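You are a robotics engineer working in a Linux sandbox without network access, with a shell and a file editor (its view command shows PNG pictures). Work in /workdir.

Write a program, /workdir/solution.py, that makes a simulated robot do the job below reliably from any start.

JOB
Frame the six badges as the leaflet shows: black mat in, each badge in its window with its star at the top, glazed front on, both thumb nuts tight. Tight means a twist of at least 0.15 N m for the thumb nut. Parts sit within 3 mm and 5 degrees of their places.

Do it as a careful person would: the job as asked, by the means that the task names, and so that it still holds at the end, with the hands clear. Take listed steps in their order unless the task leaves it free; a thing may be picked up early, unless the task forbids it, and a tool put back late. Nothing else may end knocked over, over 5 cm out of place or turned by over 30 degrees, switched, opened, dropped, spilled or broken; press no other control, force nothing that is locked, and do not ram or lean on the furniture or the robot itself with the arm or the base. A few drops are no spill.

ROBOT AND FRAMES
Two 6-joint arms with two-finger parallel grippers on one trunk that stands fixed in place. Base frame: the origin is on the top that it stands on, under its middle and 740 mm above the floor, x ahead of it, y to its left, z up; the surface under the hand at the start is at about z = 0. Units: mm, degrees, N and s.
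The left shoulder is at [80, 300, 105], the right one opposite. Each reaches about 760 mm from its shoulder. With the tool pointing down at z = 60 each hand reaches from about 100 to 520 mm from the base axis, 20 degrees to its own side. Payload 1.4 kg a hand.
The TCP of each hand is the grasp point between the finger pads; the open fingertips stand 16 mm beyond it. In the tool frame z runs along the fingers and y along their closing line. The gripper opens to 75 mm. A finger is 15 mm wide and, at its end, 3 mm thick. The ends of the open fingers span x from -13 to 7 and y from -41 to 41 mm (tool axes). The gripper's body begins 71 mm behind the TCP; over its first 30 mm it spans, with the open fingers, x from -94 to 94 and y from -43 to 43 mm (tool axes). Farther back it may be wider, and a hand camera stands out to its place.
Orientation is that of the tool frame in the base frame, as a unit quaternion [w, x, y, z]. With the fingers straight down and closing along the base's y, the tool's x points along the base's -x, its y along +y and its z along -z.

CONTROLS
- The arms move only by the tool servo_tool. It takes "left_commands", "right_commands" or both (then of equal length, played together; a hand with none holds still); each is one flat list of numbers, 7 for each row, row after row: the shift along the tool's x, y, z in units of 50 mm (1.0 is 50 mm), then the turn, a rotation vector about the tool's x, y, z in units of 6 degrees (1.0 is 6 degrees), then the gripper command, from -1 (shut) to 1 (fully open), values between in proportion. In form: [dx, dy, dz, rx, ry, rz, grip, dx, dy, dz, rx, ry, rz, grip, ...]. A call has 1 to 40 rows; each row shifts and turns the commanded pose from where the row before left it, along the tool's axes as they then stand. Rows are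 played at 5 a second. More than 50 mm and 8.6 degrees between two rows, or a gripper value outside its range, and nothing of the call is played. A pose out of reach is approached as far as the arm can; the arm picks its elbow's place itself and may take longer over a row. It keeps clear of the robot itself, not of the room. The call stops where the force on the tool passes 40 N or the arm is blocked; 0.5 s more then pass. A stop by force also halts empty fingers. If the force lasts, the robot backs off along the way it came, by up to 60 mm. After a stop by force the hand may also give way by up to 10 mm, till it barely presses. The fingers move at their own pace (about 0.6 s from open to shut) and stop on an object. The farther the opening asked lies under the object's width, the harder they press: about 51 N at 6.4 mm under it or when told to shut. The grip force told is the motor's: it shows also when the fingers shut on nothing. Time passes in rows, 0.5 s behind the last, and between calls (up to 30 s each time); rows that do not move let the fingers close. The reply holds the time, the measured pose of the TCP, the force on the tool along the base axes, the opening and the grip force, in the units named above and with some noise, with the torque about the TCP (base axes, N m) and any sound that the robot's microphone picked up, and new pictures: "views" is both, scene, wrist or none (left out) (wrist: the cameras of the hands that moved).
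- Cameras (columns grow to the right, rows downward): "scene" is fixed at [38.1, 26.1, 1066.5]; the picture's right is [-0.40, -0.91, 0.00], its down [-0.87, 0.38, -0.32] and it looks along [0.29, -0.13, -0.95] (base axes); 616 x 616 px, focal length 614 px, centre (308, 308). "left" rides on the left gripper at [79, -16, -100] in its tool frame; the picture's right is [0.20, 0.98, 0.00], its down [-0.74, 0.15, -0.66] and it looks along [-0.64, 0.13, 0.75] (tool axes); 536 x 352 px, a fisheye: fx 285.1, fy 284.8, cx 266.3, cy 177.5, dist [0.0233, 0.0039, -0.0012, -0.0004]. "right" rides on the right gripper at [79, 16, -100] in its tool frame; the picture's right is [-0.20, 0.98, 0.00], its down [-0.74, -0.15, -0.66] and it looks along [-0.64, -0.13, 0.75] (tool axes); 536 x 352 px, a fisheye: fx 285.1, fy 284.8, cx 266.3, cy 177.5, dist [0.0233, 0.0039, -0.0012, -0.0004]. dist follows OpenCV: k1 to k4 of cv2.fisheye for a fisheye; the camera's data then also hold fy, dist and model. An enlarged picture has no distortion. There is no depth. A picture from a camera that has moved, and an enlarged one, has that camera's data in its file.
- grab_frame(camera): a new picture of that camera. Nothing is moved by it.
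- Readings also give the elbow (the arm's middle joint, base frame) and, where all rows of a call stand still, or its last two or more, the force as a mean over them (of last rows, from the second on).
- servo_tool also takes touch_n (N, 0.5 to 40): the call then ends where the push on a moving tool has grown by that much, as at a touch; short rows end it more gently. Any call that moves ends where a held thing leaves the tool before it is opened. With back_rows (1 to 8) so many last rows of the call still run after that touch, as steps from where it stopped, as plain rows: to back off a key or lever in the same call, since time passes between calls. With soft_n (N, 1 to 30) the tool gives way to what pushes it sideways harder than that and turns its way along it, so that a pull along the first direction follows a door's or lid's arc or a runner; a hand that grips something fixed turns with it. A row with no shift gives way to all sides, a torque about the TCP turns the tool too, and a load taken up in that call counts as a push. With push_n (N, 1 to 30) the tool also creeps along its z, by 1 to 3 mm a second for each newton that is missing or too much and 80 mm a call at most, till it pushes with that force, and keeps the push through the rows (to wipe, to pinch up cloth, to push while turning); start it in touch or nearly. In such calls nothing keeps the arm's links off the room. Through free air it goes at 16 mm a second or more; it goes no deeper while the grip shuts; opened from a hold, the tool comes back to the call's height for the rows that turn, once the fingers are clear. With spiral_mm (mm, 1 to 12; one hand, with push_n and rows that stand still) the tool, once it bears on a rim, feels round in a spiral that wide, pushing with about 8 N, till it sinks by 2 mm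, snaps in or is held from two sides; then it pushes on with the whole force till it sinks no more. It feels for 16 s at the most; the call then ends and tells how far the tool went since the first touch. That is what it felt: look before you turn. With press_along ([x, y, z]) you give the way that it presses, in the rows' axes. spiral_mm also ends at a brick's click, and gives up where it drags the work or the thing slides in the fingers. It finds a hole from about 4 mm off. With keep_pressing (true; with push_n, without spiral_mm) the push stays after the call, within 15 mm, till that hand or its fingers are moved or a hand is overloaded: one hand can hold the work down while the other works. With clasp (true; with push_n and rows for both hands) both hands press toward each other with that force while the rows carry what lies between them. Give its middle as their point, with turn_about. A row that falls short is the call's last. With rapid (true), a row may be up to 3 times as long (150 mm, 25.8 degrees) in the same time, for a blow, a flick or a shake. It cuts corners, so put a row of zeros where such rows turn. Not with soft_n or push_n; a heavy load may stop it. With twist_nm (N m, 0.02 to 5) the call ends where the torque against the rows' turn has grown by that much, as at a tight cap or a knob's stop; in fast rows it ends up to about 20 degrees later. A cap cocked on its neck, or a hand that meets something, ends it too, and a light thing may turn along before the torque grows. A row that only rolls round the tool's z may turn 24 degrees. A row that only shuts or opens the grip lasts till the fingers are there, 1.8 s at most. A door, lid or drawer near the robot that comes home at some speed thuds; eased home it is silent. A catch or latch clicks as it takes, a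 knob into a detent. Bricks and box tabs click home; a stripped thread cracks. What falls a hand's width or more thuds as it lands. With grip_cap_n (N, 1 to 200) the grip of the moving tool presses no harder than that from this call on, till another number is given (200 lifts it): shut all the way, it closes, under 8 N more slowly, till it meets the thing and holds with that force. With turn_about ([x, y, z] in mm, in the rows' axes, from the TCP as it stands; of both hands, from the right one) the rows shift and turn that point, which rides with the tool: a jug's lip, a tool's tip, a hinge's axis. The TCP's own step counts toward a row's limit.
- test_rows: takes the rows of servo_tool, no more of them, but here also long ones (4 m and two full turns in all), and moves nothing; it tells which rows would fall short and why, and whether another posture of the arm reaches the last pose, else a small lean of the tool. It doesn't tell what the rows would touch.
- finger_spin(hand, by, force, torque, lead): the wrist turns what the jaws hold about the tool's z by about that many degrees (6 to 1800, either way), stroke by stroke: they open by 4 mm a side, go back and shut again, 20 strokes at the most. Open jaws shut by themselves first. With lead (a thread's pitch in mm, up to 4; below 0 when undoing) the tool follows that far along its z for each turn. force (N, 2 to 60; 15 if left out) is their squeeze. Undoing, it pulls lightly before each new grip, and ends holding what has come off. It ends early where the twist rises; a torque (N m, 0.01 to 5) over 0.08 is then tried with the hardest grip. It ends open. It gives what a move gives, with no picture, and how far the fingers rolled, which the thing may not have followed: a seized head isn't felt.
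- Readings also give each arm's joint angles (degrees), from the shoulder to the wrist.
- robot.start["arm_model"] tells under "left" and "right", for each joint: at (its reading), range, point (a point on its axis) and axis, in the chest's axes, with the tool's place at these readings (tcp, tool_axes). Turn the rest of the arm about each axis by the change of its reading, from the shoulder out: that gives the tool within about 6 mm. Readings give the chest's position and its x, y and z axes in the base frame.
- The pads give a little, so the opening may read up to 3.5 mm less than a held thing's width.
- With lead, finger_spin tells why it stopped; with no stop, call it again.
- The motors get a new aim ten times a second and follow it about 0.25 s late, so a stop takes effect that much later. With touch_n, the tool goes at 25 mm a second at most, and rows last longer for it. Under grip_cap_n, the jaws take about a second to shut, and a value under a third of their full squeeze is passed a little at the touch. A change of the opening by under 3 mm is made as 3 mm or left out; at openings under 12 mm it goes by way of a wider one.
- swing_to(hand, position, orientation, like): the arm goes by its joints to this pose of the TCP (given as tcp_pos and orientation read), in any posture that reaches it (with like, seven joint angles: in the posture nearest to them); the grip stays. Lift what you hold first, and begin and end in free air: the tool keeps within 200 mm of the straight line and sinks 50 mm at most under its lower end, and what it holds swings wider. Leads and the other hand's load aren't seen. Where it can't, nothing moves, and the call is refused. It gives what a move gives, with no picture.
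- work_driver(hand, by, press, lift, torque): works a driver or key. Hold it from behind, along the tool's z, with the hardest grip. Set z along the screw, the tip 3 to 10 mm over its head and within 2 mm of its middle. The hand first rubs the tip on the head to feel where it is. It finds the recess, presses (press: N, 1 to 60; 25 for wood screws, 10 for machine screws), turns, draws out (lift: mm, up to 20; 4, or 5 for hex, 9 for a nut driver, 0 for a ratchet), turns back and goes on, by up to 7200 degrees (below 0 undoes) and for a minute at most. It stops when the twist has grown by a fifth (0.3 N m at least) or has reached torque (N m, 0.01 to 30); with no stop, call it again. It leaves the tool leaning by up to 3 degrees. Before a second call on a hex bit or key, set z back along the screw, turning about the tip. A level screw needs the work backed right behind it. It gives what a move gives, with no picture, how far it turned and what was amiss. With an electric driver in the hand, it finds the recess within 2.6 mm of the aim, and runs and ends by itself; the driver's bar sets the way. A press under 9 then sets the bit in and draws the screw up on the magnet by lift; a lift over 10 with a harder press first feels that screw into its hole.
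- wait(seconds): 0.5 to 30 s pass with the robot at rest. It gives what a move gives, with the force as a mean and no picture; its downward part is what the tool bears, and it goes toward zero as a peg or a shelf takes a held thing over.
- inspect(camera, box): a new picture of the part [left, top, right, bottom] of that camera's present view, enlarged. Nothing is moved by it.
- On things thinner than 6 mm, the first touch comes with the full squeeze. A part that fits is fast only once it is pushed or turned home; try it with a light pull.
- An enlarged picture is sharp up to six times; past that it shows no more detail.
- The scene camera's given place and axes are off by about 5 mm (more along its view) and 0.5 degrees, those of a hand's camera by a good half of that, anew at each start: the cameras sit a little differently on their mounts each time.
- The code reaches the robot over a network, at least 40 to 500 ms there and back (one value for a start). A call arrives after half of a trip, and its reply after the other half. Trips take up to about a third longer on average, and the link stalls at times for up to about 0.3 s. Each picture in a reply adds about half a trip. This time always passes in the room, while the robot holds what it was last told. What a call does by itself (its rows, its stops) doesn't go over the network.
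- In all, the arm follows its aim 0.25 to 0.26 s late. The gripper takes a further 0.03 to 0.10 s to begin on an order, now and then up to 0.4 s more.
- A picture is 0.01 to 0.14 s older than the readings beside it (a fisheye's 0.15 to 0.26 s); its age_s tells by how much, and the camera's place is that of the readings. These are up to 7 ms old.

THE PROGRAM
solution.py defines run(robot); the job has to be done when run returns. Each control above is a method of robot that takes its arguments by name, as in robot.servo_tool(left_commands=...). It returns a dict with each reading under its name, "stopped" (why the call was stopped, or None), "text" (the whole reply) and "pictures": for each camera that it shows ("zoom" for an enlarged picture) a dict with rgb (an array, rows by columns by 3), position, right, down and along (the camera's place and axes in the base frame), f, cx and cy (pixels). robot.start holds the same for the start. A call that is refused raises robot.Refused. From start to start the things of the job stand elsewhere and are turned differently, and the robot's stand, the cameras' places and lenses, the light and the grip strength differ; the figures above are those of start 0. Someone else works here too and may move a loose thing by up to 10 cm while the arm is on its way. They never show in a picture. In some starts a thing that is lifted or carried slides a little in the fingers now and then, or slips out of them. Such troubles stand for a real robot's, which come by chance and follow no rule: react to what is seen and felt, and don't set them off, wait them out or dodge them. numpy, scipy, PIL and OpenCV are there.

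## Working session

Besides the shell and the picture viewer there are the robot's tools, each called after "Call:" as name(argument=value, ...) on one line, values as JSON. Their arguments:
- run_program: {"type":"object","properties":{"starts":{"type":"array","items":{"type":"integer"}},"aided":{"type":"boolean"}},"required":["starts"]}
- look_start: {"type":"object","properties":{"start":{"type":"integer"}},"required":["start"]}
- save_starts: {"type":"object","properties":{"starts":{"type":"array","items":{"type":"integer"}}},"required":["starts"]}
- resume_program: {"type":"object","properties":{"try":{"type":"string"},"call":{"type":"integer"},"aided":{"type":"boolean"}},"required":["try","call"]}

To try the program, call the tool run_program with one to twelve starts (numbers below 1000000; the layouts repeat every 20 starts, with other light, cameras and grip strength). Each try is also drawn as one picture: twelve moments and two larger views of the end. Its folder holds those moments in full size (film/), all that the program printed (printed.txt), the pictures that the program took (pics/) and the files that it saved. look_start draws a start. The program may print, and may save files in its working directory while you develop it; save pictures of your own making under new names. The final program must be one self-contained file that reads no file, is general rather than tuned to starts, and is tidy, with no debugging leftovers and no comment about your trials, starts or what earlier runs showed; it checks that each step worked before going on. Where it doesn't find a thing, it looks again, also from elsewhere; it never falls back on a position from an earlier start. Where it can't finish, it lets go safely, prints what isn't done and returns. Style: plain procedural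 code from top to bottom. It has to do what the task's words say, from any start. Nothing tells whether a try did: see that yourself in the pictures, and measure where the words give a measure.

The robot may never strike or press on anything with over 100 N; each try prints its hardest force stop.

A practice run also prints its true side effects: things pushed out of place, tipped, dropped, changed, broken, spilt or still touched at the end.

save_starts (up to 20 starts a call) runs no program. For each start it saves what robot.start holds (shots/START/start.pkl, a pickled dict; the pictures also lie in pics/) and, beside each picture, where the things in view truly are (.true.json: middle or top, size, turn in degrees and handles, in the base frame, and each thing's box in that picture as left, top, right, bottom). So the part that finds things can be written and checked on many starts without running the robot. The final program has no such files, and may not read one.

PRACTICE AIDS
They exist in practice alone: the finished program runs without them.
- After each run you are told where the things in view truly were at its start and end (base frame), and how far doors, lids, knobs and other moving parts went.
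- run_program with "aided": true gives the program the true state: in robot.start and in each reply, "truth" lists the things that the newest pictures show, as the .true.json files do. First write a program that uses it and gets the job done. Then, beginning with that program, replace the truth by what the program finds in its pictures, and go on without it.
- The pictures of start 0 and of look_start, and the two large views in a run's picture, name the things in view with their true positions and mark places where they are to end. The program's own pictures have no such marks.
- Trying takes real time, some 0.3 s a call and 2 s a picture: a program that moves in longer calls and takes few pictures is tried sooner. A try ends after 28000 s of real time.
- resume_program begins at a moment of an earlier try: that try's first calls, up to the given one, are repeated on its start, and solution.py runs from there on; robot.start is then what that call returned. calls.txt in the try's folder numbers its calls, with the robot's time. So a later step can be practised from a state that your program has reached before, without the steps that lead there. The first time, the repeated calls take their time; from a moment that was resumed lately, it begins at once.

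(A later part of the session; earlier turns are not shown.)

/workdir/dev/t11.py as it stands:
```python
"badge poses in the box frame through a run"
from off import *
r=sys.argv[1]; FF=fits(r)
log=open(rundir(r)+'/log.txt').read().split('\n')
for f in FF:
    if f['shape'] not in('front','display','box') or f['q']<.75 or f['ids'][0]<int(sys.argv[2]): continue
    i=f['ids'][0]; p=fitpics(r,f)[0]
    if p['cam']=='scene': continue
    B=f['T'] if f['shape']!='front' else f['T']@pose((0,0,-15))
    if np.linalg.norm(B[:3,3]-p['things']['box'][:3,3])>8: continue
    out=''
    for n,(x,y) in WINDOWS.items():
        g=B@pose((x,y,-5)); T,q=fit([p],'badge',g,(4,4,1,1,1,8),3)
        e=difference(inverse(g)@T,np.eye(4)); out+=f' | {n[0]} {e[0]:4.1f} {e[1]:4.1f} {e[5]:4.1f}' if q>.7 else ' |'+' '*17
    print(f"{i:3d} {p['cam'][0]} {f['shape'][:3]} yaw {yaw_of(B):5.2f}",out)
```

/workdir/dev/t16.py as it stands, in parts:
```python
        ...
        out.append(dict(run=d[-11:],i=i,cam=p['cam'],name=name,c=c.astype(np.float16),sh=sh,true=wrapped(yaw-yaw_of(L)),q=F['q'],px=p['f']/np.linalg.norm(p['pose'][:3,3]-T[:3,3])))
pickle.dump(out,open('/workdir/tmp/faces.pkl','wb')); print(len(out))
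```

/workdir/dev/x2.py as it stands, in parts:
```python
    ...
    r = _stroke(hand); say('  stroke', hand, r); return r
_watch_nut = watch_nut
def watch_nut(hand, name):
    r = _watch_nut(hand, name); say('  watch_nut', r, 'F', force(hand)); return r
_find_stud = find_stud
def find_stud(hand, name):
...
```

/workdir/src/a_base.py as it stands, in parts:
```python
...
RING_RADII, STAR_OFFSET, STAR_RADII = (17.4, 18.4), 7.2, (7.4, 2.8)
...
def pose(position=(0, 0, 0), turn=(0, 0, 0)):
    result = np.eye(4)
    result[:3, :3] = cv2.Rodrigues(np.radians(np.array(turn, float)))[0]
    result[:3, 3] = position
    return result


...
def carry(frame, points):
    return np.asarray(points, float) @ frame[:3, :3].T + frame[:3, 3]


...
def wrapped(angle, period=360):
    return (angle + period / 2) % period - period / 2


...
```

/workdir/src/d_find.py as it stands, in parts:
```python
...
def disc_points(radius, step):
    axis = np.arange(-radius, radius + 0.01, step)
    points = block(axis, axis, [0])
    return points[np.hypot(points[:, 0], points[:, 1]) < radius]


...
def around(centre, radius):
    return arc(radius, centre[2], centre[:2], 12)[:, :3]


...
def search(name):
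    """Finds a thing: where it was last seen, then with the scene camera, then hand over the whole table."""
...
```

```bash
cd /workdir/dev && cat > t18.py <<'E'
from off import *
D=[e for e in pickle.load(open('/workdir/tmp/faces.pkl','rb')) if e['sh'].mean()>.5]; pts=disc_points(16.5,.5)
def old(e):
    c=e['c'].astype(np.float32); shows=e['sh']; white=c.min(1); low,high=np.percentile(white[shows],(30,95)); white=np.clip((white-low)/max(high-low,20),0,1); S=[]
    for local in LOC:
        f=np.hypot(local[:,0]-STAR_OFFSET,local[:,1]); core,around=shows&(f<3),shows&(f>6)&(local[:,0]>1.5)
        S.append(white[core].sum()/max(core.sum(),60)-white[around].sum()/max(around.sum(),60))
    return np.array(S)
LOC=[carry(pose(turn=(0,0,-y)),pts) for y in range(0,360,3)]
def template(local):
    x,y=local[:,0],local[:,1]
    ang=np.abs(wrapped(np.degrees(np.arctan2(y,x-STAR_OFFSET)),72))
    star=np.hypot(x-STAR_OFFSET,y)<1/np.interp(ang,(0,36),1/np.array(STAR_RADII))
    return star+0.55*((np.abs(x+TX)<TH)&(np.abs(y)<12))
def new(e):
    c=e['c'].astype(np.float32); shows=e['sh']; w=c.min(1)[shows]; w=w-w.mean(); t=TP[:,shows]; t=t-t.mean(1,keepdims=True)
    return t@w/np.linalg.norm(t,axis=1)/np.linalg.norm(w)
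def report(f,name):
    err=[];top=[];mar=[]
    for e in D:
        S=f(e); y=3*S.argmax(); err.append(abs(wrapped(y-e['true']))); top.append(S.max())
        far=np.abs(wrapped(np.arange(120)*3-e['true']))>25; mar.append(S[~far].max()-S[far].max())
    err,top,mar=map(np.array,(err,top,mar))
    print(name,'wrong',(err>15).sum(),'of',len(D),'top',np.percentile(top,(0,1,5,50)).round(2),'margin',np.percentile(mar,(0,1,5,50)).round(2))
    return err,top,mar
report(old,'old')
# mean face
acc=np.zeros((67,67));n=np.zeros((67,67))
for e in D[::3]:
    if e['px']<4: continue
    c=e['c'].astype(np.float32).min(1); lo,hi=np.percentile(c[e['sh']],(30,95)); L=carry(pose(turn=(0,0,-e['true'])),pts); ij=np.round(L[:,:2]*2+33).astype(int)[e['sh']]
    np.add.at(acc,(ij[:,0],ij[:,1]),np.clip((c[e['sh']]-lo)/(hi-lo),0,1)); np.add.at(n,(ij[:,0],ij[:,1]),1)
m=acc/np.maximum(n,1); print((m[::2,::3]*9.9).astype(int))
for TX,TH in ((5,4),(5.5,4.5),(4.5,3.5)):
    TP=np.array([template(l) for l in LOC]); err,top,mar=report(new,f'new {TX} {TH}')
for k in np.argsort(mar)[:8]: e=D[k]; print(e['run'],e['i'],e['cam'],e['name'],round(e['px'],1),e['sh'].mean().round(2),err[k].round(),top[k].round(2),mar[k].round(2))
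E
python3 t18.py
```

```text
old wrong 132 of 1244 top [0.42 0.54 0.66 0.94] margin [-0.61 -0.3  -0.11  0.21]
[[0 0 0 0 0 0 0 0 0 0 0 0 0 0 0 0 0 0 0 0 0 0 0]
 [0 0 0 0 0 0 0 0 0 0 0 0 0 0 0 0 0 0 0 0 0 0 0]
 [0 0 0 0 0 0 0 0 0 0 0 0 0 0 0 0 0 0 0 0 0 0 0]
 [0 0 0 0 0 0 0 0 0 0 0 0 0 0 0 0 0 0 0 0 0 0 0]
 [0 0 0 0 0 0 0 0 0 0 0 0 0 0 0 0 0 0 0 0 0 0 0]
 [0 0 0 0 0 0 0 0 0 0 0 0 0 0 0 0 0 0 0 0 0 0 0]
 [0 0 0 0 0 0 0 0 0 0 0 0 0 0 0 0 0 0 0 0 0 0 0]
 [0 0 0 0 0 0 0 0 0 0 0 0 0 0 0 0 0 0 0 0 0 0 0]
 [0 0 0 2 3 2 3 4 5 2 4 3 3 3 5 2 4 2 2 1 1 0 0]
 [0 0 0 4 4 5 7 8 8 3 8 7 6 6 8 5 7 5 3 3 2 0 0]
 [0 0 0 2 4 5 6 6 8 4 9 8 5 6 8 6 5 5 3 3 2 0 0]
 [0 0 0 3 4 4 4 6 8 4 8 8 5 6 8 5 5 5 3 3 2 0 0]
 [0 0 0 4 4 3 6 7 8 3 9 7 4 8 7 3 6 6 5 4 2 0 0]
 [0 0 0 3 4 3 5 6 8 3 8 8 5 5 7 5 5 7 4 3 2 0 0]
 [0 0 0 3 4 5 5 6 7 4 8 7 5 5 7 5 5 6 4 3 2 0 0]
 [0 0 1 4 4 5 6 8 7 3 9 7 4 7 7 6 7 6 5 3 2 0 0]
 [0 0 0 0 0 0 0 1 0 0 1 0 0 0 0 0 1 0 0 0 0 0 0]
 [0 0 0 0 0 0 0 0 0 0 0 0 0 0 0 0 0 0 0 0 0 0 0]
 [0 0 0 0 0 0 0 0 0 0 0 0 0 0 0 0 0 0 0 0 0 0 0]
 [0 0 0 0 0 0 0 0 0 8 0 0 0 7 0 0 0 0 0 0 0 0 0]
 [0 0 0 0 0 0 0 0 0 8 7 0 7 8 0 0 0 0 0 0 0 0 0]
 [0 0 0 0 0 0 0 0 0 7 8 8 8 8 0 0 0 0 0 0 0 0 0]
 [0 0 0 0 0 0 0 0 0 3 8 8 8 4 0 0 0 0 0 0 0 0 0]
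 [0 0 0 0 0 0 0 0 0 3 8 8 8 4 0 0 0 0 0 0 0 0 0]
 [0 0 0 0 0 0 0 0 1 8 8 8 8 8 1 0 0 0 0 0 0 0 0]
 [0 0 0 0 0 0 0 0 8 8 8 8 8 8 8 0 0 0 0 0 0 0 0]
 [0 0 0 0 0 0 0 2 2 2 7 8 7 3 3 2 0 0 0 0 0 0 0]
 [0 0 0 0 0 0 0 0 0 0 1 8 1 0 0 0 0 0 0 0 0 0 0]
 [0 0 0 0 0 0 0 0 0 0 0 8 0 0 0 0 0 0 0 0 0 0 0]
 [0 0 0 0 0 0 0 0 0 0 0 7 0 0 0 0 0 0 0 0 0 0 0]
 [0 0 0 0 0 0 0 0 0 0 0 5 0 0 0 0 0 0 0 0 0 0 0]
 [0 0 0 0 0 0 0 0 0 0 0 0 0 0 0 0 0 0 0 0 0 0 0]
 [0 0 0 0 0 0 0 0 0 0 0 0 0 0 0 0 0 0 0 0 0 0 0]
 [0 0 0 0 0 0 0 0 0 0 0 0 0 0 0 0 0 0 0 0 0 0 0]]
new 5 4 wrong 0 of 1244 top [0.38 0.52 0.57 0.78] margin [0.1  0.15 0.18 0.29]
new 5.5 4.5 wrong 0 of 1244 top [0.41 0.52 0.56 0.75] margin [0.1  0.12 0.18 0.28]
new 4.5 3.5 wrong 0 of 1244 top [0.34 0.5  0.55 0.76] margin [0.07 0.13 0.16 0.26]
023_start25 41 right orange 1.7 0.55 3.0 0.58 0.07
023_start25 60 right orange 8.4 1.0 3.0 0.34 0.09
023_start20 37 right orange 8.4 1.0 3.0 0.54 0.1
023_start21 41 right blue 1.6 0.86 3.0 0.48 0.1
026_start40 43 right orange 8.3 1.0 3.0 0.54 0.11
026_start45 47 right orange 8.3 1.0 3.0 0.36 0.11
023_start21 49 right red 7.3 1.0 3.0 0.64 0.12
026_start47 57 right purple 7.2 1.0 3.0 0.55 0.12
```

```bash
cd /workdir && f() { sed -n "/$2/,/$3/p" runs/026_start$1/log.txt | grep -E '> |spot|XX|misplacement' | cut -c1-110 | awk '{ if ($3=="spot" && $6=="False" || $4=="spot" && $7=="False") {n++} else { if (n) print "   (" n " False)"; n=0; print } }' | head -$4; echo; }; f 42 'STEP put_mat' 'STEP green' 16; f 42 'STEP red' 'STEP orange' 24; f 53 'STEP put_mat' 'STEP green' 12;  f 53 'STEP orange' 'STEP purple' 14; f 53 'STEP blue' 'STEP survey' 40
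```

```text
[ 92  211s] > put_badge green
[ 92  211s] > search green
[ 94  216s]   spot 28 green True [ 282.08 -126.38   24.36    0.03   -0.11   20.1 ]
[ 95  219s]   gap right 75 -> 74.9 0.0
[ 97  222s]   spot 29 green True [ 265.47 -138.16   22.08   -0.26    0.25   17.09]
[ 97  222s]   choose_grasp green [371.4  -12.18  20.67  -0.66   0.32  -3.44] False -> right [  -0.     -0.    
[ 97  222s] > pick_up right green [  -0.     -0.     10.3   155.88   90.   -150.  ]
[ 98  226s]   gap right 57 -> 56.9 0.1
[100  227s]   spot 30 green True [ 265.89 -135.06   20.78   -0.13    0.3    17.01]
[102  233s]   settle right [ 265.94 -135.04   41.78 -122.64 -131.57 -132.99] 1.0 2 -> [ 0.16 -0.62 -0.19 -0.21
[105  237s]   gap right 0 -> 42.6 22.5
[109  248s]   settle right [ 371.64  -12.04   46.77  160.28   81.62 -153.01] 2.0 3 22 -> [ 0.73 -0.42  0.32  0
[111  252s]   settle right [ 372.33   -8.8    36.88 -160.66  -80.94 -153.26] 0.7 6 22 -> [-0.2   0.62 -0.29  0
[113  254s]   gap right 49 -> 48.6 0.1
[115  256s]   misplacement green -> [ 0.08 -1.77  2.98  0.15 -0.2   1.37]
[116  258s] > find_box_again False

[237  506s] > put_badge orange
[237  506s]   choose_grasp orange [310.41  -7.3   22.27  -0.05   0.51  -3.86] False -> right [  -0.     -0.   
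[237  506s] > pick_up right orange [  -0.     -0.     10.3    90.    155.88 -120.  ]
[238  508s]   gap right 57 -> 56.9 0.1
[241  516s]   spot 60 orange True [ 331.41 -210.43   19.83   -0.84    0.39  -43.03]
[242  520s]   settle right [ 331.48 -210.28   40.83  171.5    52.33 -163.03] 1.0 2 -> [-0.03  0.67  0.01 -0.17
[245  524s]   gap right 0 -> 42.6 22.0
[249  534s]   settle right [ 310.65   -6.96   49.57 -101.13 -148.86 -124.19] 2.0 3 22 -> [-0.3  -0.41  1.3   0
[251  537s]   settle right [ 311.32   -6.37   38.5  -100.02 -149.41 -123.8 ] 0.7 6 22 -> [ 0.36 -0.17 -0.89 -0
[253  540s]   gap right 49 -> 48.6 0.0
[255  542s]   misplacement orange -> [ 0.06 -2.02  3.02 -0.17 -0.64  0.99]
[256  544s] > find_box_again False
[257  546s]   gap left 75 -> 74.6 0.1
[260  554s]   spot 64 box True [345.13  50.58  26.67  -0.07   0.38  -3.67]
[260  554s] > put_badge orange
[260  554s]   choose_grasp orange [310.25  -8.32  21.97  -0.07   0.38  -3.67] False -> right [  -0.     -0.   
[260  554s] > pick_up right orange [  -0.     -0.     10.3   127.28  127.28 -135.  ]
[261  556s]   gap right 57 -> 56.7 0.0
[264  564s]   spot 65 orange True [311.01  -7.72  20.73  -0.19   0.3   -2.57]
[266  571s]   settle right [ 311.06   -7.68   41.73 -132.82 -121.39 -137.57] 1.0 2 -> [-0.14  0.09 -1.6  -0.03
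[269  575s]   gap right 0 -> 42.4 23.1
[272  582s]   settle right [ 309.58   -8.94   50.67 -135.06 -118.84 -138.65] 2.0 3 22 -> [-1.4  -1.31 -3.18 -0
[274  585s]   settle right [ 311.03   -8.02   40.1  -134.96 -118.79 -138.65] 0.7 6 22 -> [ 0.14  0.12  1.44  0
[276  587s]   gap right 49 -> 49.4 0.0

[ 75  163s] > put_badge green
[ 75  163s] > search green
[ 77  168s]   spot 27 green True [ 229.48 -157.74   25.37   -0.42   -0.14   23.74]
[ 78  171s]   gap right 75 -> 74.8 0.1
[ 80  174s]   spot 28 green True [ 221.88 -133.58   20.21   -0.05    0.4    23.01]
[ 80  174s]   choose_grasp green [317.1    2.28  24.69   0.21  -0.51   2.78] False -> right [  -0.     -0.    
[ 80  174s] > pick_up right green [  -0.     -0.     10.3   155.88   90.   -150.  ]
[ 81  177s]   gap right 57 -> 58.6 0.1
[ 83  179s]   spot 29 green True [ 222.71 -132.18   19.59   -0.17    0.28   23.29]
[ 85  184s]   settle right [ 222.76 -132.15   40.59 -107.53 -144.2  -126.71] 1.0 2 -> [ 0.43 -1.07 -0.47 -0.04
[ 88  190s]   settle right [ 222.87 -133.35   41.25  108.05  143.89 -126.9 ] 1.0 2 -> [-0.16  0.19  0.86 -0.03
[ 91  194s]   gap right 0 -> 42.7 21.9

[230  443s] > put_badge purple
[230  443s]   choose_grasp purple [251.36  60.97  21.13  -0.18   0.26   2.56] False -> right [ -0.    0.   10.
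[230  443s] > pick_up right purple [ -0.    0.   10.3 180.   -0.  180. ]
[231  444s]   gap right 57 -> 56.7 0.1
[233  448s]   spot 64 purple True [ 228.19 -274.89   18.95   -0.79    0.31   63.11]
[235  454s]   settle right [ 228.25 -274.75   39.95   81.38  160.46 -116.89] 1.0 2 -> [ 0.14  0.41  0.04 -0.2 
[237  457s]   settle right [ 228.26 -272.86   40.58   81.66  160.35 -116.99] 1.0 2 -> [-0.6  -0.51  0.04  0.23
[240  461s]   gap right 0 -> 42.9 21.8
[244  473s]   settle right [ 251.61   61.06   47.25  179.32    7.83 -177.5 ] 2.0 3 22 -> [-0.29  1.06  0.24 -0
[246  475s]   settle right [ 252.52   60.64   37.22  179.33    8.37 -177.33] 0.7 6 22 -> [ 0.3  -0.39 -1.21  0
[248  478s]   gap right 49 -> 48.9 0.0
[250  480s]   misplacement purple -> [-0.75 -0.09  4.13  0.01  0.01  0.05]
[251  482s] > find_box_again False
[252  483s]   gap left 75 -> 75.1 0.0

[389  733s] > survey_badges
[390  734s]   gap left 75 -> 74.5 0.1
[393  738s]   spot 102 green True [316.25   1.44  21.7    0.13   0.4    6.93]
[393  738s]   misplacement green -> [ 1.69  0.87 -0.09 -0.03 -0.    4.52]
[393  738s] > put_badge green
[393  738s]   choose_grasp green [314.6    0.49  21.8    0.16   0.41   2.4 ] False -> right [   0.     -0.    
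[393  738s] > pick_up right green [   0.     -0.     10.3   127.28 -127.28  -45.  ]
[394  740s]   gap right 57 -> 56.7 0.1
[397  753s]   spot 103 green True [318.14   4.47  19.99   0.06  -0.23   7.57]
[399  759s]   settle right [ 318.1     4.46   40.99 -142.8   109.28  -37.43] 1.0 2 -> [ 0.19 -0.86  0.52 -0.25
[402  762s]   gap right 0 -> 42.4 21.7
[405  769s]   settle right [ 314.13    1.02   50.49  132.28 -121.6   -42.59] 2.0 3 22 -> [-0.24  0.18 -0.92 -0
[411  782s]   settle right [ 317.28    2.86   40.38  132.25 -121.69  -42.62] 0.7 6 22 -> [-0.44  0.07 -1.34 -0
[413  784s]   gap right 49 -> 49.4 0.0
[415  786s]   misplacement green -> [-1.51 -1.84  2.02 -0.32 -0.65 -0.14]
[416  788s] > find_box_again False
[419  800s]   spot 107 box True [281.18  60.4   26.84   0.12   0.42   2.52]
[419  800s] > survey_badges
[420  801s]   gap left 75 -> 74.5 0.1
[423  804s]   spot 109 green True [319.92   1.79  23.04   0.22  -0.17   2.39]
[423  804s]   misplacement green -> [ 2.09 -2.26  2.28 -0.28 -0.27 -0.54]
[423  804s] > put_badge green
[423  804s]   choose_grasp green [317.71   3.96  20.78   0.49   0.11   2.93] False -> right [   0.     -0.    
[423  804s] > pick_up right green [   0.     -0.     10.3   127.28 -127.28  -45.  ]
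[424  806s]   gap right 57 -> 57.5 0.0
[427  819s]   spot 110 green True [317.34   2.18  20.64  -0.1   -0.28   2.46]
[429  824s]   settle right [ 317.29    2.2    41.64 -132.53  121.63  -42.54] 1.0 2 -> [-0.84 -0.   -1.47 -0.47
[432  829s]   gap right 0 -> 42.4 21.5
[435  835s]   settle right [ 318.58    3.12   48.79 -133.22  120.79  -42.2 ] 2.0 3 22 -> [ 0.18 -1.1  -1.11  0
[439  843s]   settle right [ 317.69    0.95   40.   -133.28  120.5   -42.12] 0.7 6 22 -> [ 0.15 -0.28  0.5   0
[441  846s]   gap right 49 -> 49.4 0.1
[443  847s]   misplacement green -> [-0.62 -1.22  2.21 -0.56 -0.26 -0.01]
[444  849s] > find_box_again False
[447  860s]   spot 114 box True [281.42  60.07  26.67   0.05   0.42   2.47]
[447  860s] > survey_badges
[448  862s]   gap left 75 -> 74.5 0.1
[451  865s]   spot 116 green True [318.18   1.71  22.07   0.27   0.02   2.89]
[451  865s]   misplacement green -> [ 0.52 -2.09  0.96 -0.19 -0.08  0.18]
[452  865s]   spot 117 yellow True [315.33  62.67  22.68   0.24  -0.    -1.34]
[452  865s]   misplacement yellow -> [ 0.56 -2.06  1.07 -0.22 -0.11 -4.05]
```

```bash
cd /workdir && for s in 40 41 42 43 44 45 46 47 49 52 53; do echo "== $s"; grep -E 'find_stud|watch_nut' runs/026_start$s/log.txt | sed -E 's/ F .*//; s/\[ *[0-9]+ +[0-9]+s\] +//; s/watch_nut//' | tr '\n' ' ' | sed 's/find_stud/\n stud/g' | tr -s ' '; echo; grep ' stroke' runs/026_start$s/log.txt | awk '{print $NF}' | sed 's/None/-/' | cut -c1-4 | tr '\n' ' '; echo; done
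```

```text
== 40

 stud [ 0.02 -0.84 -0. ] [-0.06 -0.5 11.01] 
 stud [-0.64 -0.92 -0. ] [-0.5 -0.74 10.66] 
- - - - - - - - - 174. 2.84 - - - - - - - - - 177. 2.14 
== 41

 stud [-1.04 0.68 0. ] [-0.23 0.89 10.22] [-1.46 0.37 10.43] 
 stud [-0.47 0.29 -0. ] [-0.23 0.11 9.93] 
- - - - - - - - - 174. 7.17 - - - - - - - - - 172. 10.8 
== 42

 stud [-1.12 0.64 0. ] [-0.37 -0.46 8.35] [-1.43 0.41 10.69] 
 stud [-0.1 -0.06 0. ] [ 0.36 -0.13 9.21] 
- - - - - - - - - 163. 18.3 - - - - - - - - - - 12.6 15.6 
== 43

 stud [-0.76 -0.28 -0. ] [ 0.22 -0.2 9.67] [-0.99 -0.25 10.2 ] 
 stud [-0.93 -0.52 -0. ] [-0.06 -0.7 9.84] [-0.45 -1.04 11.01] [-1.03 -0.04 10.94] 
- - - - - - - - - 163. 20.1 - - - - - - - - - 173. 3.21 
== 44

 stud [-0.18 0.65 -0. ] [0.31 0.89 9.9 ] [-0.35 1.15 10.36] 
 stud [-0.21 0.1 -0. ] [0.21 0.34 9.3 ] 
- - - - - - - - - 173. 2.27 - - - - - - - - - 139. 6.58 
== 45

 stud [-0.67 0.46 0. ] [ 0.08 0.48 10.44] [-0.74 0.67 9.82] 
 stud [-1.1 0.87 -0. ] [-0.59 0.23 12.02] [-1.09 1.15 10.33] 
- - - - - - - - - 169. 2.62 - - - - - - - - - 167. 16.6 
== 46

 stud [-0.47 0.64 0. ] [-0.25 0.56 10.21] 
 stud [ 0.19 -0.22 -0. ] [-0.28 0.06 8.74] [ 0.28 0.04 11.34] 
- - - - - - - - - 177. 4.35 - - - - - - - - - 163. 17.8 
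== 47

 stud [-1.47 1.04 0. ] [-1.13 1.03 10.7 ] 
 stud [ 0.21 0.64 -0. ] [0.14 0.48 8.97] 
- - - - - - - - - 153. 29.5 - - - - - - - - - 154. 27.0 
== 49

 stud [-0.81 0.01 0. ] [-0.67 1.02 10.02] [-0.4 0.35 9.69] 
 stud [-1.11 0.28 0. ] [-0.7 0.62 9.93] [-1.06 0.2 10.54] 
- - - - - - - - - 168. 13.5 - - - - - - - - - 157. 25.1 
== 52

 stud [-0.6 0.42 -0. ] [-0.25 0.99 11.17] [-0.8 0.21 10.56] 
 stud [-0.35 -0.16 -0. ] [-0.05 -0.59 11.4 ] [-0.14 -0.13 8.86] 
- - - - - - - - - 166. 16.5 - - - - - - - - - 155. 26.4 
== 53

 stud [-0.98 0.45 -0. ] [-0.65 0.27 9.78] 
 stud [ 0.42 0.4 -0. ] [ 0.87 0.15 11.11] [ 0.11 0.82 10.04] 
- - - - - - - - - 171. 72.2 37.6 - - - - - - - - - - 19.0 23.2 
```

```bash
cd /workdir && for s in 40 41 42 43 44 45 46 47 49 52 53; do echo "== $s"; grep -E 'misplacement (green|yellow|red|orange|purple|blue)|> survey' runs/026_start$s/log.txt | python3 -c "
import sys,re
out=''
for l in sys.stdin:
    if 'survey' in l: out+='\n  S:'; continue
    n=re.search('misplacement (\w)',l)[1]; v=[float(x) for x in l.split('->')[1].strip(' []\n').split()]
    out+=f' {n}({(v[0]**2+v[1]**2)**.5:.1f},{v[2]:.1f},t{(v[3]**2+v[4]**2)**.5:.1f},y{v[5]:.1f})'
print(out)" 2>/dev/null; done; cd dev; python3 t11.py 026_53 20 | head -30
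```

```text
== 40
 g(1.1,1.8,t0.3,y0.3) y(2.3,-0.8,t0.1,y-0.5) r(1.3,-1.6,t0.3,y-0.6) o(0.9,1.1,t0.3,y0.0) p(0.4,1.4,t0.5,y-0.1) b(0.5,0.1,t0.4,y0.1)
  S: g(0.6,0.0,t0.0,y0.7) y(0.6,-0.3,t0.0,y-0.5) r(0.4,-0.2,t0.0,y-0.8) o(1.3,-0.1,t0.1,y-0.0) p(1.4,0.2,t0.1,y-0.2) b(1.4,-0.2,t0.0,y0.2)
== 41
 g(0.6,1.8,t0.1,y-0.3) y(1.4,2.2,t0.3,y-0.1) r(1.3,0.5,t0.2,y0.1) o(0.7,1.8,t0.2,y-0.1) p(1.2,1.6,t0.3,y-0.2) b(0.8,1.0,t0.1,y-0.1)
  S: g(0.5,-0.2,t0.0,y-0.2) y(0.5,-0.5,t0.0,y0.1) r(0.5,-0.1,t0.0,y0.3) o(0.9,-0.3,t0.0,y-0.1) p(0.8,-0.3,t0.1,y-0.0) b(0.9,-0.3,t0.0,y0.0)
== 42
 g(1.8,3.0,t0.2,y1.4) g(3.3,-0.8,t0.4,y-0.1) g(3.4,-1.1,t0.6,y-0.1) g(1.3,0.8,t0.3,y-0.1) y(1.6,-1.6,t0.8,y0.3) r(0.7,1.2,t0.5,y-0.8) o(2.0,3.0,t0.7,y1.0) o(1.5,2.9,t0.5,y0.2) o(1.5,3.6,t0.6,y0.1) o(1.0,3.3,t0.4,y-0.0) o(1.2,2.6,t0.6,y0.2) o(0.7,2.5,t0.4,y-0.1) p(0.4,0.8,t0.4,y0.2) b(1.1,-0.1,t0.3,y-0.3)
  S: g(1.4,-0.1,t0.1,y-0.3) y(0.5,-0.3,t0.0,y-0.1) r(1.1,-0.2,t0.0,y-1.0) o(1.3,-0.1,t0.0,y0.2) p(1.2,-0.3,t0.0,y0.3) b(2.3,-0.0,t0.0,y-0.1)
== 43
 g(0.3,0.9,t0.2,y0.5) y(1.3,0.9,t0.3,y-0.5) r(0.1,0.8,t0.5,y-0.0) o(1.5,-1.4,t0.3,y0.5) p(0.6,0.4,t0.6,y-3.1) p(0.4,1.0,t0.4,y-0.0) b(1.1,1.0,t0.5,y0.1)
  S: g(0.5,-0.1,t0.0,y0.7) y(0.5,-0.1,t0.0,y-0.4) r(0.2,-0.1,t0.0,y0.8) o(0.2,-0.5,t0.1,y0.4) p(0.0,-0.6,t0.1,y-1.0) b(1.0,-0.7,t0.1,y0.5)
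== 44
 g(0.5,-1.3,t0.5,y0.1) y(1.4,-1.6,t0.3,y0.3) r(0.3,1.1,t0.5,y-0.3) o(0.8,1.2,t0.3,y-0.2) p(1.0,0.6,t0.5,y0.1) b(1.4,-1.4,t0.5,y-0.1)
  S: g(1.3,-0.1,t0.0,y-1.2) y(0.3,-0.2,t0.0,y-0.4) r(0.7,-0.3,t0.0,y0.2) o(0.9,-0.2,t0.1,y-0.7) p(0.8,-0.3,t0.1,y0.4) b(0.9,-0.3,t0.1,y0.1)
== 45
 g(0.2,1.4,t0.0,y0.6) y(0.4,1.6,t0.2,y-0.0) r(1.0,1.5,t0.3,y0.7) o(0.4,0.2,t0.1,y0.2) p(1.5,0.9,t0.4,y0.0) b(0.3,1.6,t0.5,y0.2)
  S: g(0.5,-0.2,t0.0,y0.6) y(0.1,-0.0,t0.0,y-0.5) r(0.5,-0.2,t0.0,y1.1) o(0.5,-0.6,t0.1,y1.4) p(0.5,-0.4,t0.1,y0.3) b(0.5,-0.9,t0.1,y0.5)
== 46
 g(0.6,2.2,t0.4,y0.1) y(0.6,-1.5,t0.2,y-0.0) r(1.4,-1.3,t0.3,y-0.2) o(1.2,1.9,t0.3,y-0.5) p(1.1,1.9,t0.3,y0.7) b(6.1,-2.9,t0.4,y-0.4) b(0.5,1.6,t0.4,y0.2)
  S: g(0.4,-0.1,t0.1,y-0.5) y(0.7,-0.1,t0.1,y-2.2) r(0.7,-0.4,t0.1,y-1.9) o(0.6,-0.7,t0.1,y-1.3) p(0.6,-1.1,t0.2,y0.7) b(1.1,-0.7,t0.2,y0.2)
== 47
 g(0.7,2.0,t0.4,y-0.2) y(1.5,-0.4,t0.7,y-0.0) r(1.6,-0.8,t0.5,y0.2) o(0.3,2.4,t0.5,y-0.1) p(2.7,2.4,t0.6,y-0.1) b(1.1,-0.2,t0.5,y0.4)
  S: g(0.7,-0.1,t0.1,y-0.2) y(0.5,-0.3,t0.1,y-0.3) r(0.6,-0.1,t0.1,y-0.1) o(0.6,-0.2,t0.0,y-0.5) p(1.7,-0.5,t0.0,y-0.5) b(0.5,-0.5,t0.0,y0.1)
== 49
 g(0.4,0.7,t0.2,y0.0) y(0.1,0.6,t0.2,y0.2) r(0.6,1.1,t0.3,y0.1) o(0.9,-0.9,t0.1,y-0.2) p(0.3,0.4,t0.2,y-0.1) b(0.4,0.2,t0.1,y0.1)
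  S: g(0.5,-0.1,t0.0,y0.1) y(0.3,-0.4,t0.0,y0.1) r(0.6,-0.1,t0.0,y0.2) o(0.6,-0.1,t0.1,y-0.6) p(0.2,-0.4,t0.1,y-0.2) b(0.2,-0.3,t0.1,y-0.0)
== 52
 g(0.7,-0.7,t0.7,y-0.0) y(0.7,2.3,t0.7,y-0.0) r(1.1,1.6,t0.5,y1.2) o(1.2,1.5,t0.4,y-0.6) p(0.7,1.4,t0.4,y-0.1) b(1.0,3.1,t0.8,y0.1) b(1.7,2.2,t0.4,y-0.1)
  S: g(0.8,-0.0,t0.0,y-0.4) y(0.1,0.1,t0.0,y-0.3) r(0.9,-0.0,t0.0,y0.1) o(1.0,-0.3,t0.1,y-0.3) p(0.9,-0.3,t0.1,y-0.3) b(1.4,-0.3,t0.0,y0.1)
== 53
 g(2.3,3.4,t0.7,y-0.2) g(0.6,3.4,t0.6,y0.0) g(1.0,3.5,t0.4,y-0.1) g(0.3,2.3,t0.3,y0.1) y(2.4,1.0,t0.5,y0.1) r(0.4,-0.8,t0.1,y0.7) o(1.7,2.0,t0.4,y-0.3) p(0.8,4.1,t0.0,y0.1) p(1.0,2.6,t0.2,y0.1) p(0.6,2.8,t0.5,y-0.0) p(0.6,2.6,t0.3,y0.1) p(1.2,2.2,t0.3,y0.0) b(3.6,0.1,t0.8,y0.1) b(1.1,2.1,t0.3,y0.2)
  S: g(1.9,-0.1,t0.0,y4.5) g(2.4,2.0,t0.7,y-0.1)
  S: g(3.1,2.3,t0.4,y-0.5) g(1.4,2.2,t0.6,y-0.0)
  S: g(2.2,1.0,t0.2,y0.2) y(2.1,1.1,t0.2,y-4.0) y(2.5,2.5,t0.5,y0.5)
  S: g(1.6,0.6,t0.1,y0.2) y(0.1,0.3,t0.1,y0.9) r(0.9,0.6,t0.2,y1.0) o(1.3,0.5,t0.2,y-0.1) p(1.6,0.8,t0.2,y0.4) b(1.9,0.3,t0.2,y0.3)
 24 r box yaw  2.80  |                  |                  |                  |                  |                  |                 
 24 r box yaw  2.79  |                  |                  |                  |                  |                  |                 
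 25 r box yaw  2.82  |                  |                  |                  |                  |                  |                 
 26 r box yaw  2.78  |                  |                  |                  |                  |                  |                 
 34 l box yaw  2.50  |                  |                  |                  |                  |                  |                 
 39 l box yaw  2.76  |                  |                  |                  |                  |                  |                 
 44 l box yaw  2.56  |                  |                  |                  |                  |                  |                 
 69 l box yaw  2.64  |                  |                  | r  0.1 -0.3  0.8 | o  0.1  0.7  0.1 | p  0.7  1.5 -0.3 |                 
 74 l box yaw  2.82  |                  |                  | r  0.1 -0.3  1.2 | o  0.1  1.0 -1.2 | p  1.0  0.5  0.1 |                 
 80 l box yaw  2.56  |                  |                  | r -0.1 -0.4  1.9 | o  0.0  0.7  0.7 | p -0.5  0.2  0.7 |                 
 86 l box yaw  2.81  |                  |                  | r  0.1 -0.4  1.9 | o -0.1  0.8 -0.1 | p  0.4 -0.3  0.3 |                 
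 95 l box yaw  2.54  |                  |                  | r  0.0 -0.2  0.7 | o -0.0  0.7 -0.0 | p  0.5 -0.1  0.3 | b -0.2  0.6 -0.0
101 l box yaw  2.40  | g  1.2  0.9  4.3 | y  1.3  0.8 -2.9 | r  0.2 -0.3  0.7 | o  0.3  0.8 -0.9 | p  0.6 -0.2  0.2 | b  0.8 -0.7 -0.0
107 l box yaw  2.52  |                  |                  | r -0.0 -0.2  0.3 | o  0.0  1.0 -1.3 | p  0.5 -0.1  0.4 | b  0.7 -0.5  0.1
108 l box yaw  2.93  | g  0.0 -0.4 -0.4 | y  1.3  0.8 -2.9 | r  0.2 -0.3  0.8 | o  0.3  0.7 -0.3 | p  0.6 -0.2  0.1 | b  0.8 -0.6 -0.0
114 l box yaw  2.47  |                  |                  | r  0.2 -0.3  1.6 |                  | p  0.6 -0.1  0.7 | b  0.8 -0.4  0.3
115 l box yaw  2.71  | g -0.5 -1.0 -0.1 | y -0.1 -1.2 -3.8 | r  0.2 -0.3  0.7 | o  0.2  0.5 -0.2 | p  0.6 -0.2  0.1 | b  0.8 -0.6  0.1
122 l box yaw  2.54  |                  |                  | r  0.1 -0.2  0.5 | o  0.1  0.7 -0.7 | p  0.6 -0.2  0.7 | b  0.8 -0.5  0.2
123 l box yaw  2.76  | g -0.5 -1.0  0.1 | y -0.6  0.5  0.9 | r  0.2 -0.3  0.7 | o  0.2  0.5 -0.7 | p  0.6 -0.2  0.1 | b  0.8 -0.6  0.1
136 l dis yaw  2.31  | g  0.7 -1.7  0.5 | y  0.3 -0.0  1.1 | r  0.5 -0.7  1.2 |                  | p  1.3 -1.2  0.5 | b  1.0 -1.5  0.4
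137 l dis yaw  2.25  | g  0.8 -1.8  0.5 | y  0.3 -0.0  1.1 | r  0.6 -0.8  1.2 |                  | p  1.3 -1.2  0.6 | b  1.0 -1.5  0.4
138 l dis yaw  2.27  | g  0.8 -1.8  0.6 | y  0.3  0.0  1.1 | r  0.5 -0.7  1.1 |                  | p  1.3 -1.2  0.6 | b  1.0 -1.5  0.4
139 l fro yaw  2.82  | g -1.3 -0.3  0.3 | y -1.4  1.3  0.8 | r -0.7  0.5  0.8 | o -0.5  1.3  0.2 | p -0.3  0.5  0.1 | b -0.1  0.1  0.1
139 l dis yaw  2.58  | g  0.5 -1.8  0.5 | y  0.2 -0.1  1.1 | r  0.6 -0.8  1.1 | o  1.2 -0.7  0.2 | p  1.2 -1.2  0.4 | b  1.1 -1.5  0.3
140 l fro yaw  3.11  |                  | y -1.4  1.7  0.8 | r -0.7  0.9  0.8 |                  | p -0.3  0.8  0.2 | b -0.2  0.5  0.1
149 l fro yaw  2.62  |                  | y -1.4  1.7  0.8 | r -0.7  0.9  0.8 |                  | p -0.3  0.8  0.2 | b -0.2  0.5  0.1
151 l fro yaw  2.71  |                  | y -1.4  1.7  0.8 | r -0.7  0.9  0.8 |                  | p -0.3  0.9  0.2 | b -0.2  0.5  0.1
153 l fro yaw  2.76  |                  | y -1.4  1.7  0.8 | r -0.7  0.9  0.8 |                  | p -0.3  0.9  0.2 | b -0.2  0.5  0.1
155 l fro yaw  3.18  |                  | y -1.4  1.7  0.8 | r -0.7  0.9  0.8 |                  | p -0.3  0.9  0.2 | b -0.2  0.5  0.1
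157 l fro yaw  3.54  |                  | y -1.4  1.7  0.8 | r -0.7  0.9  0.8 |                  | p -0.3  0.8  0.2 | b -0.2  0.5  0.1
```

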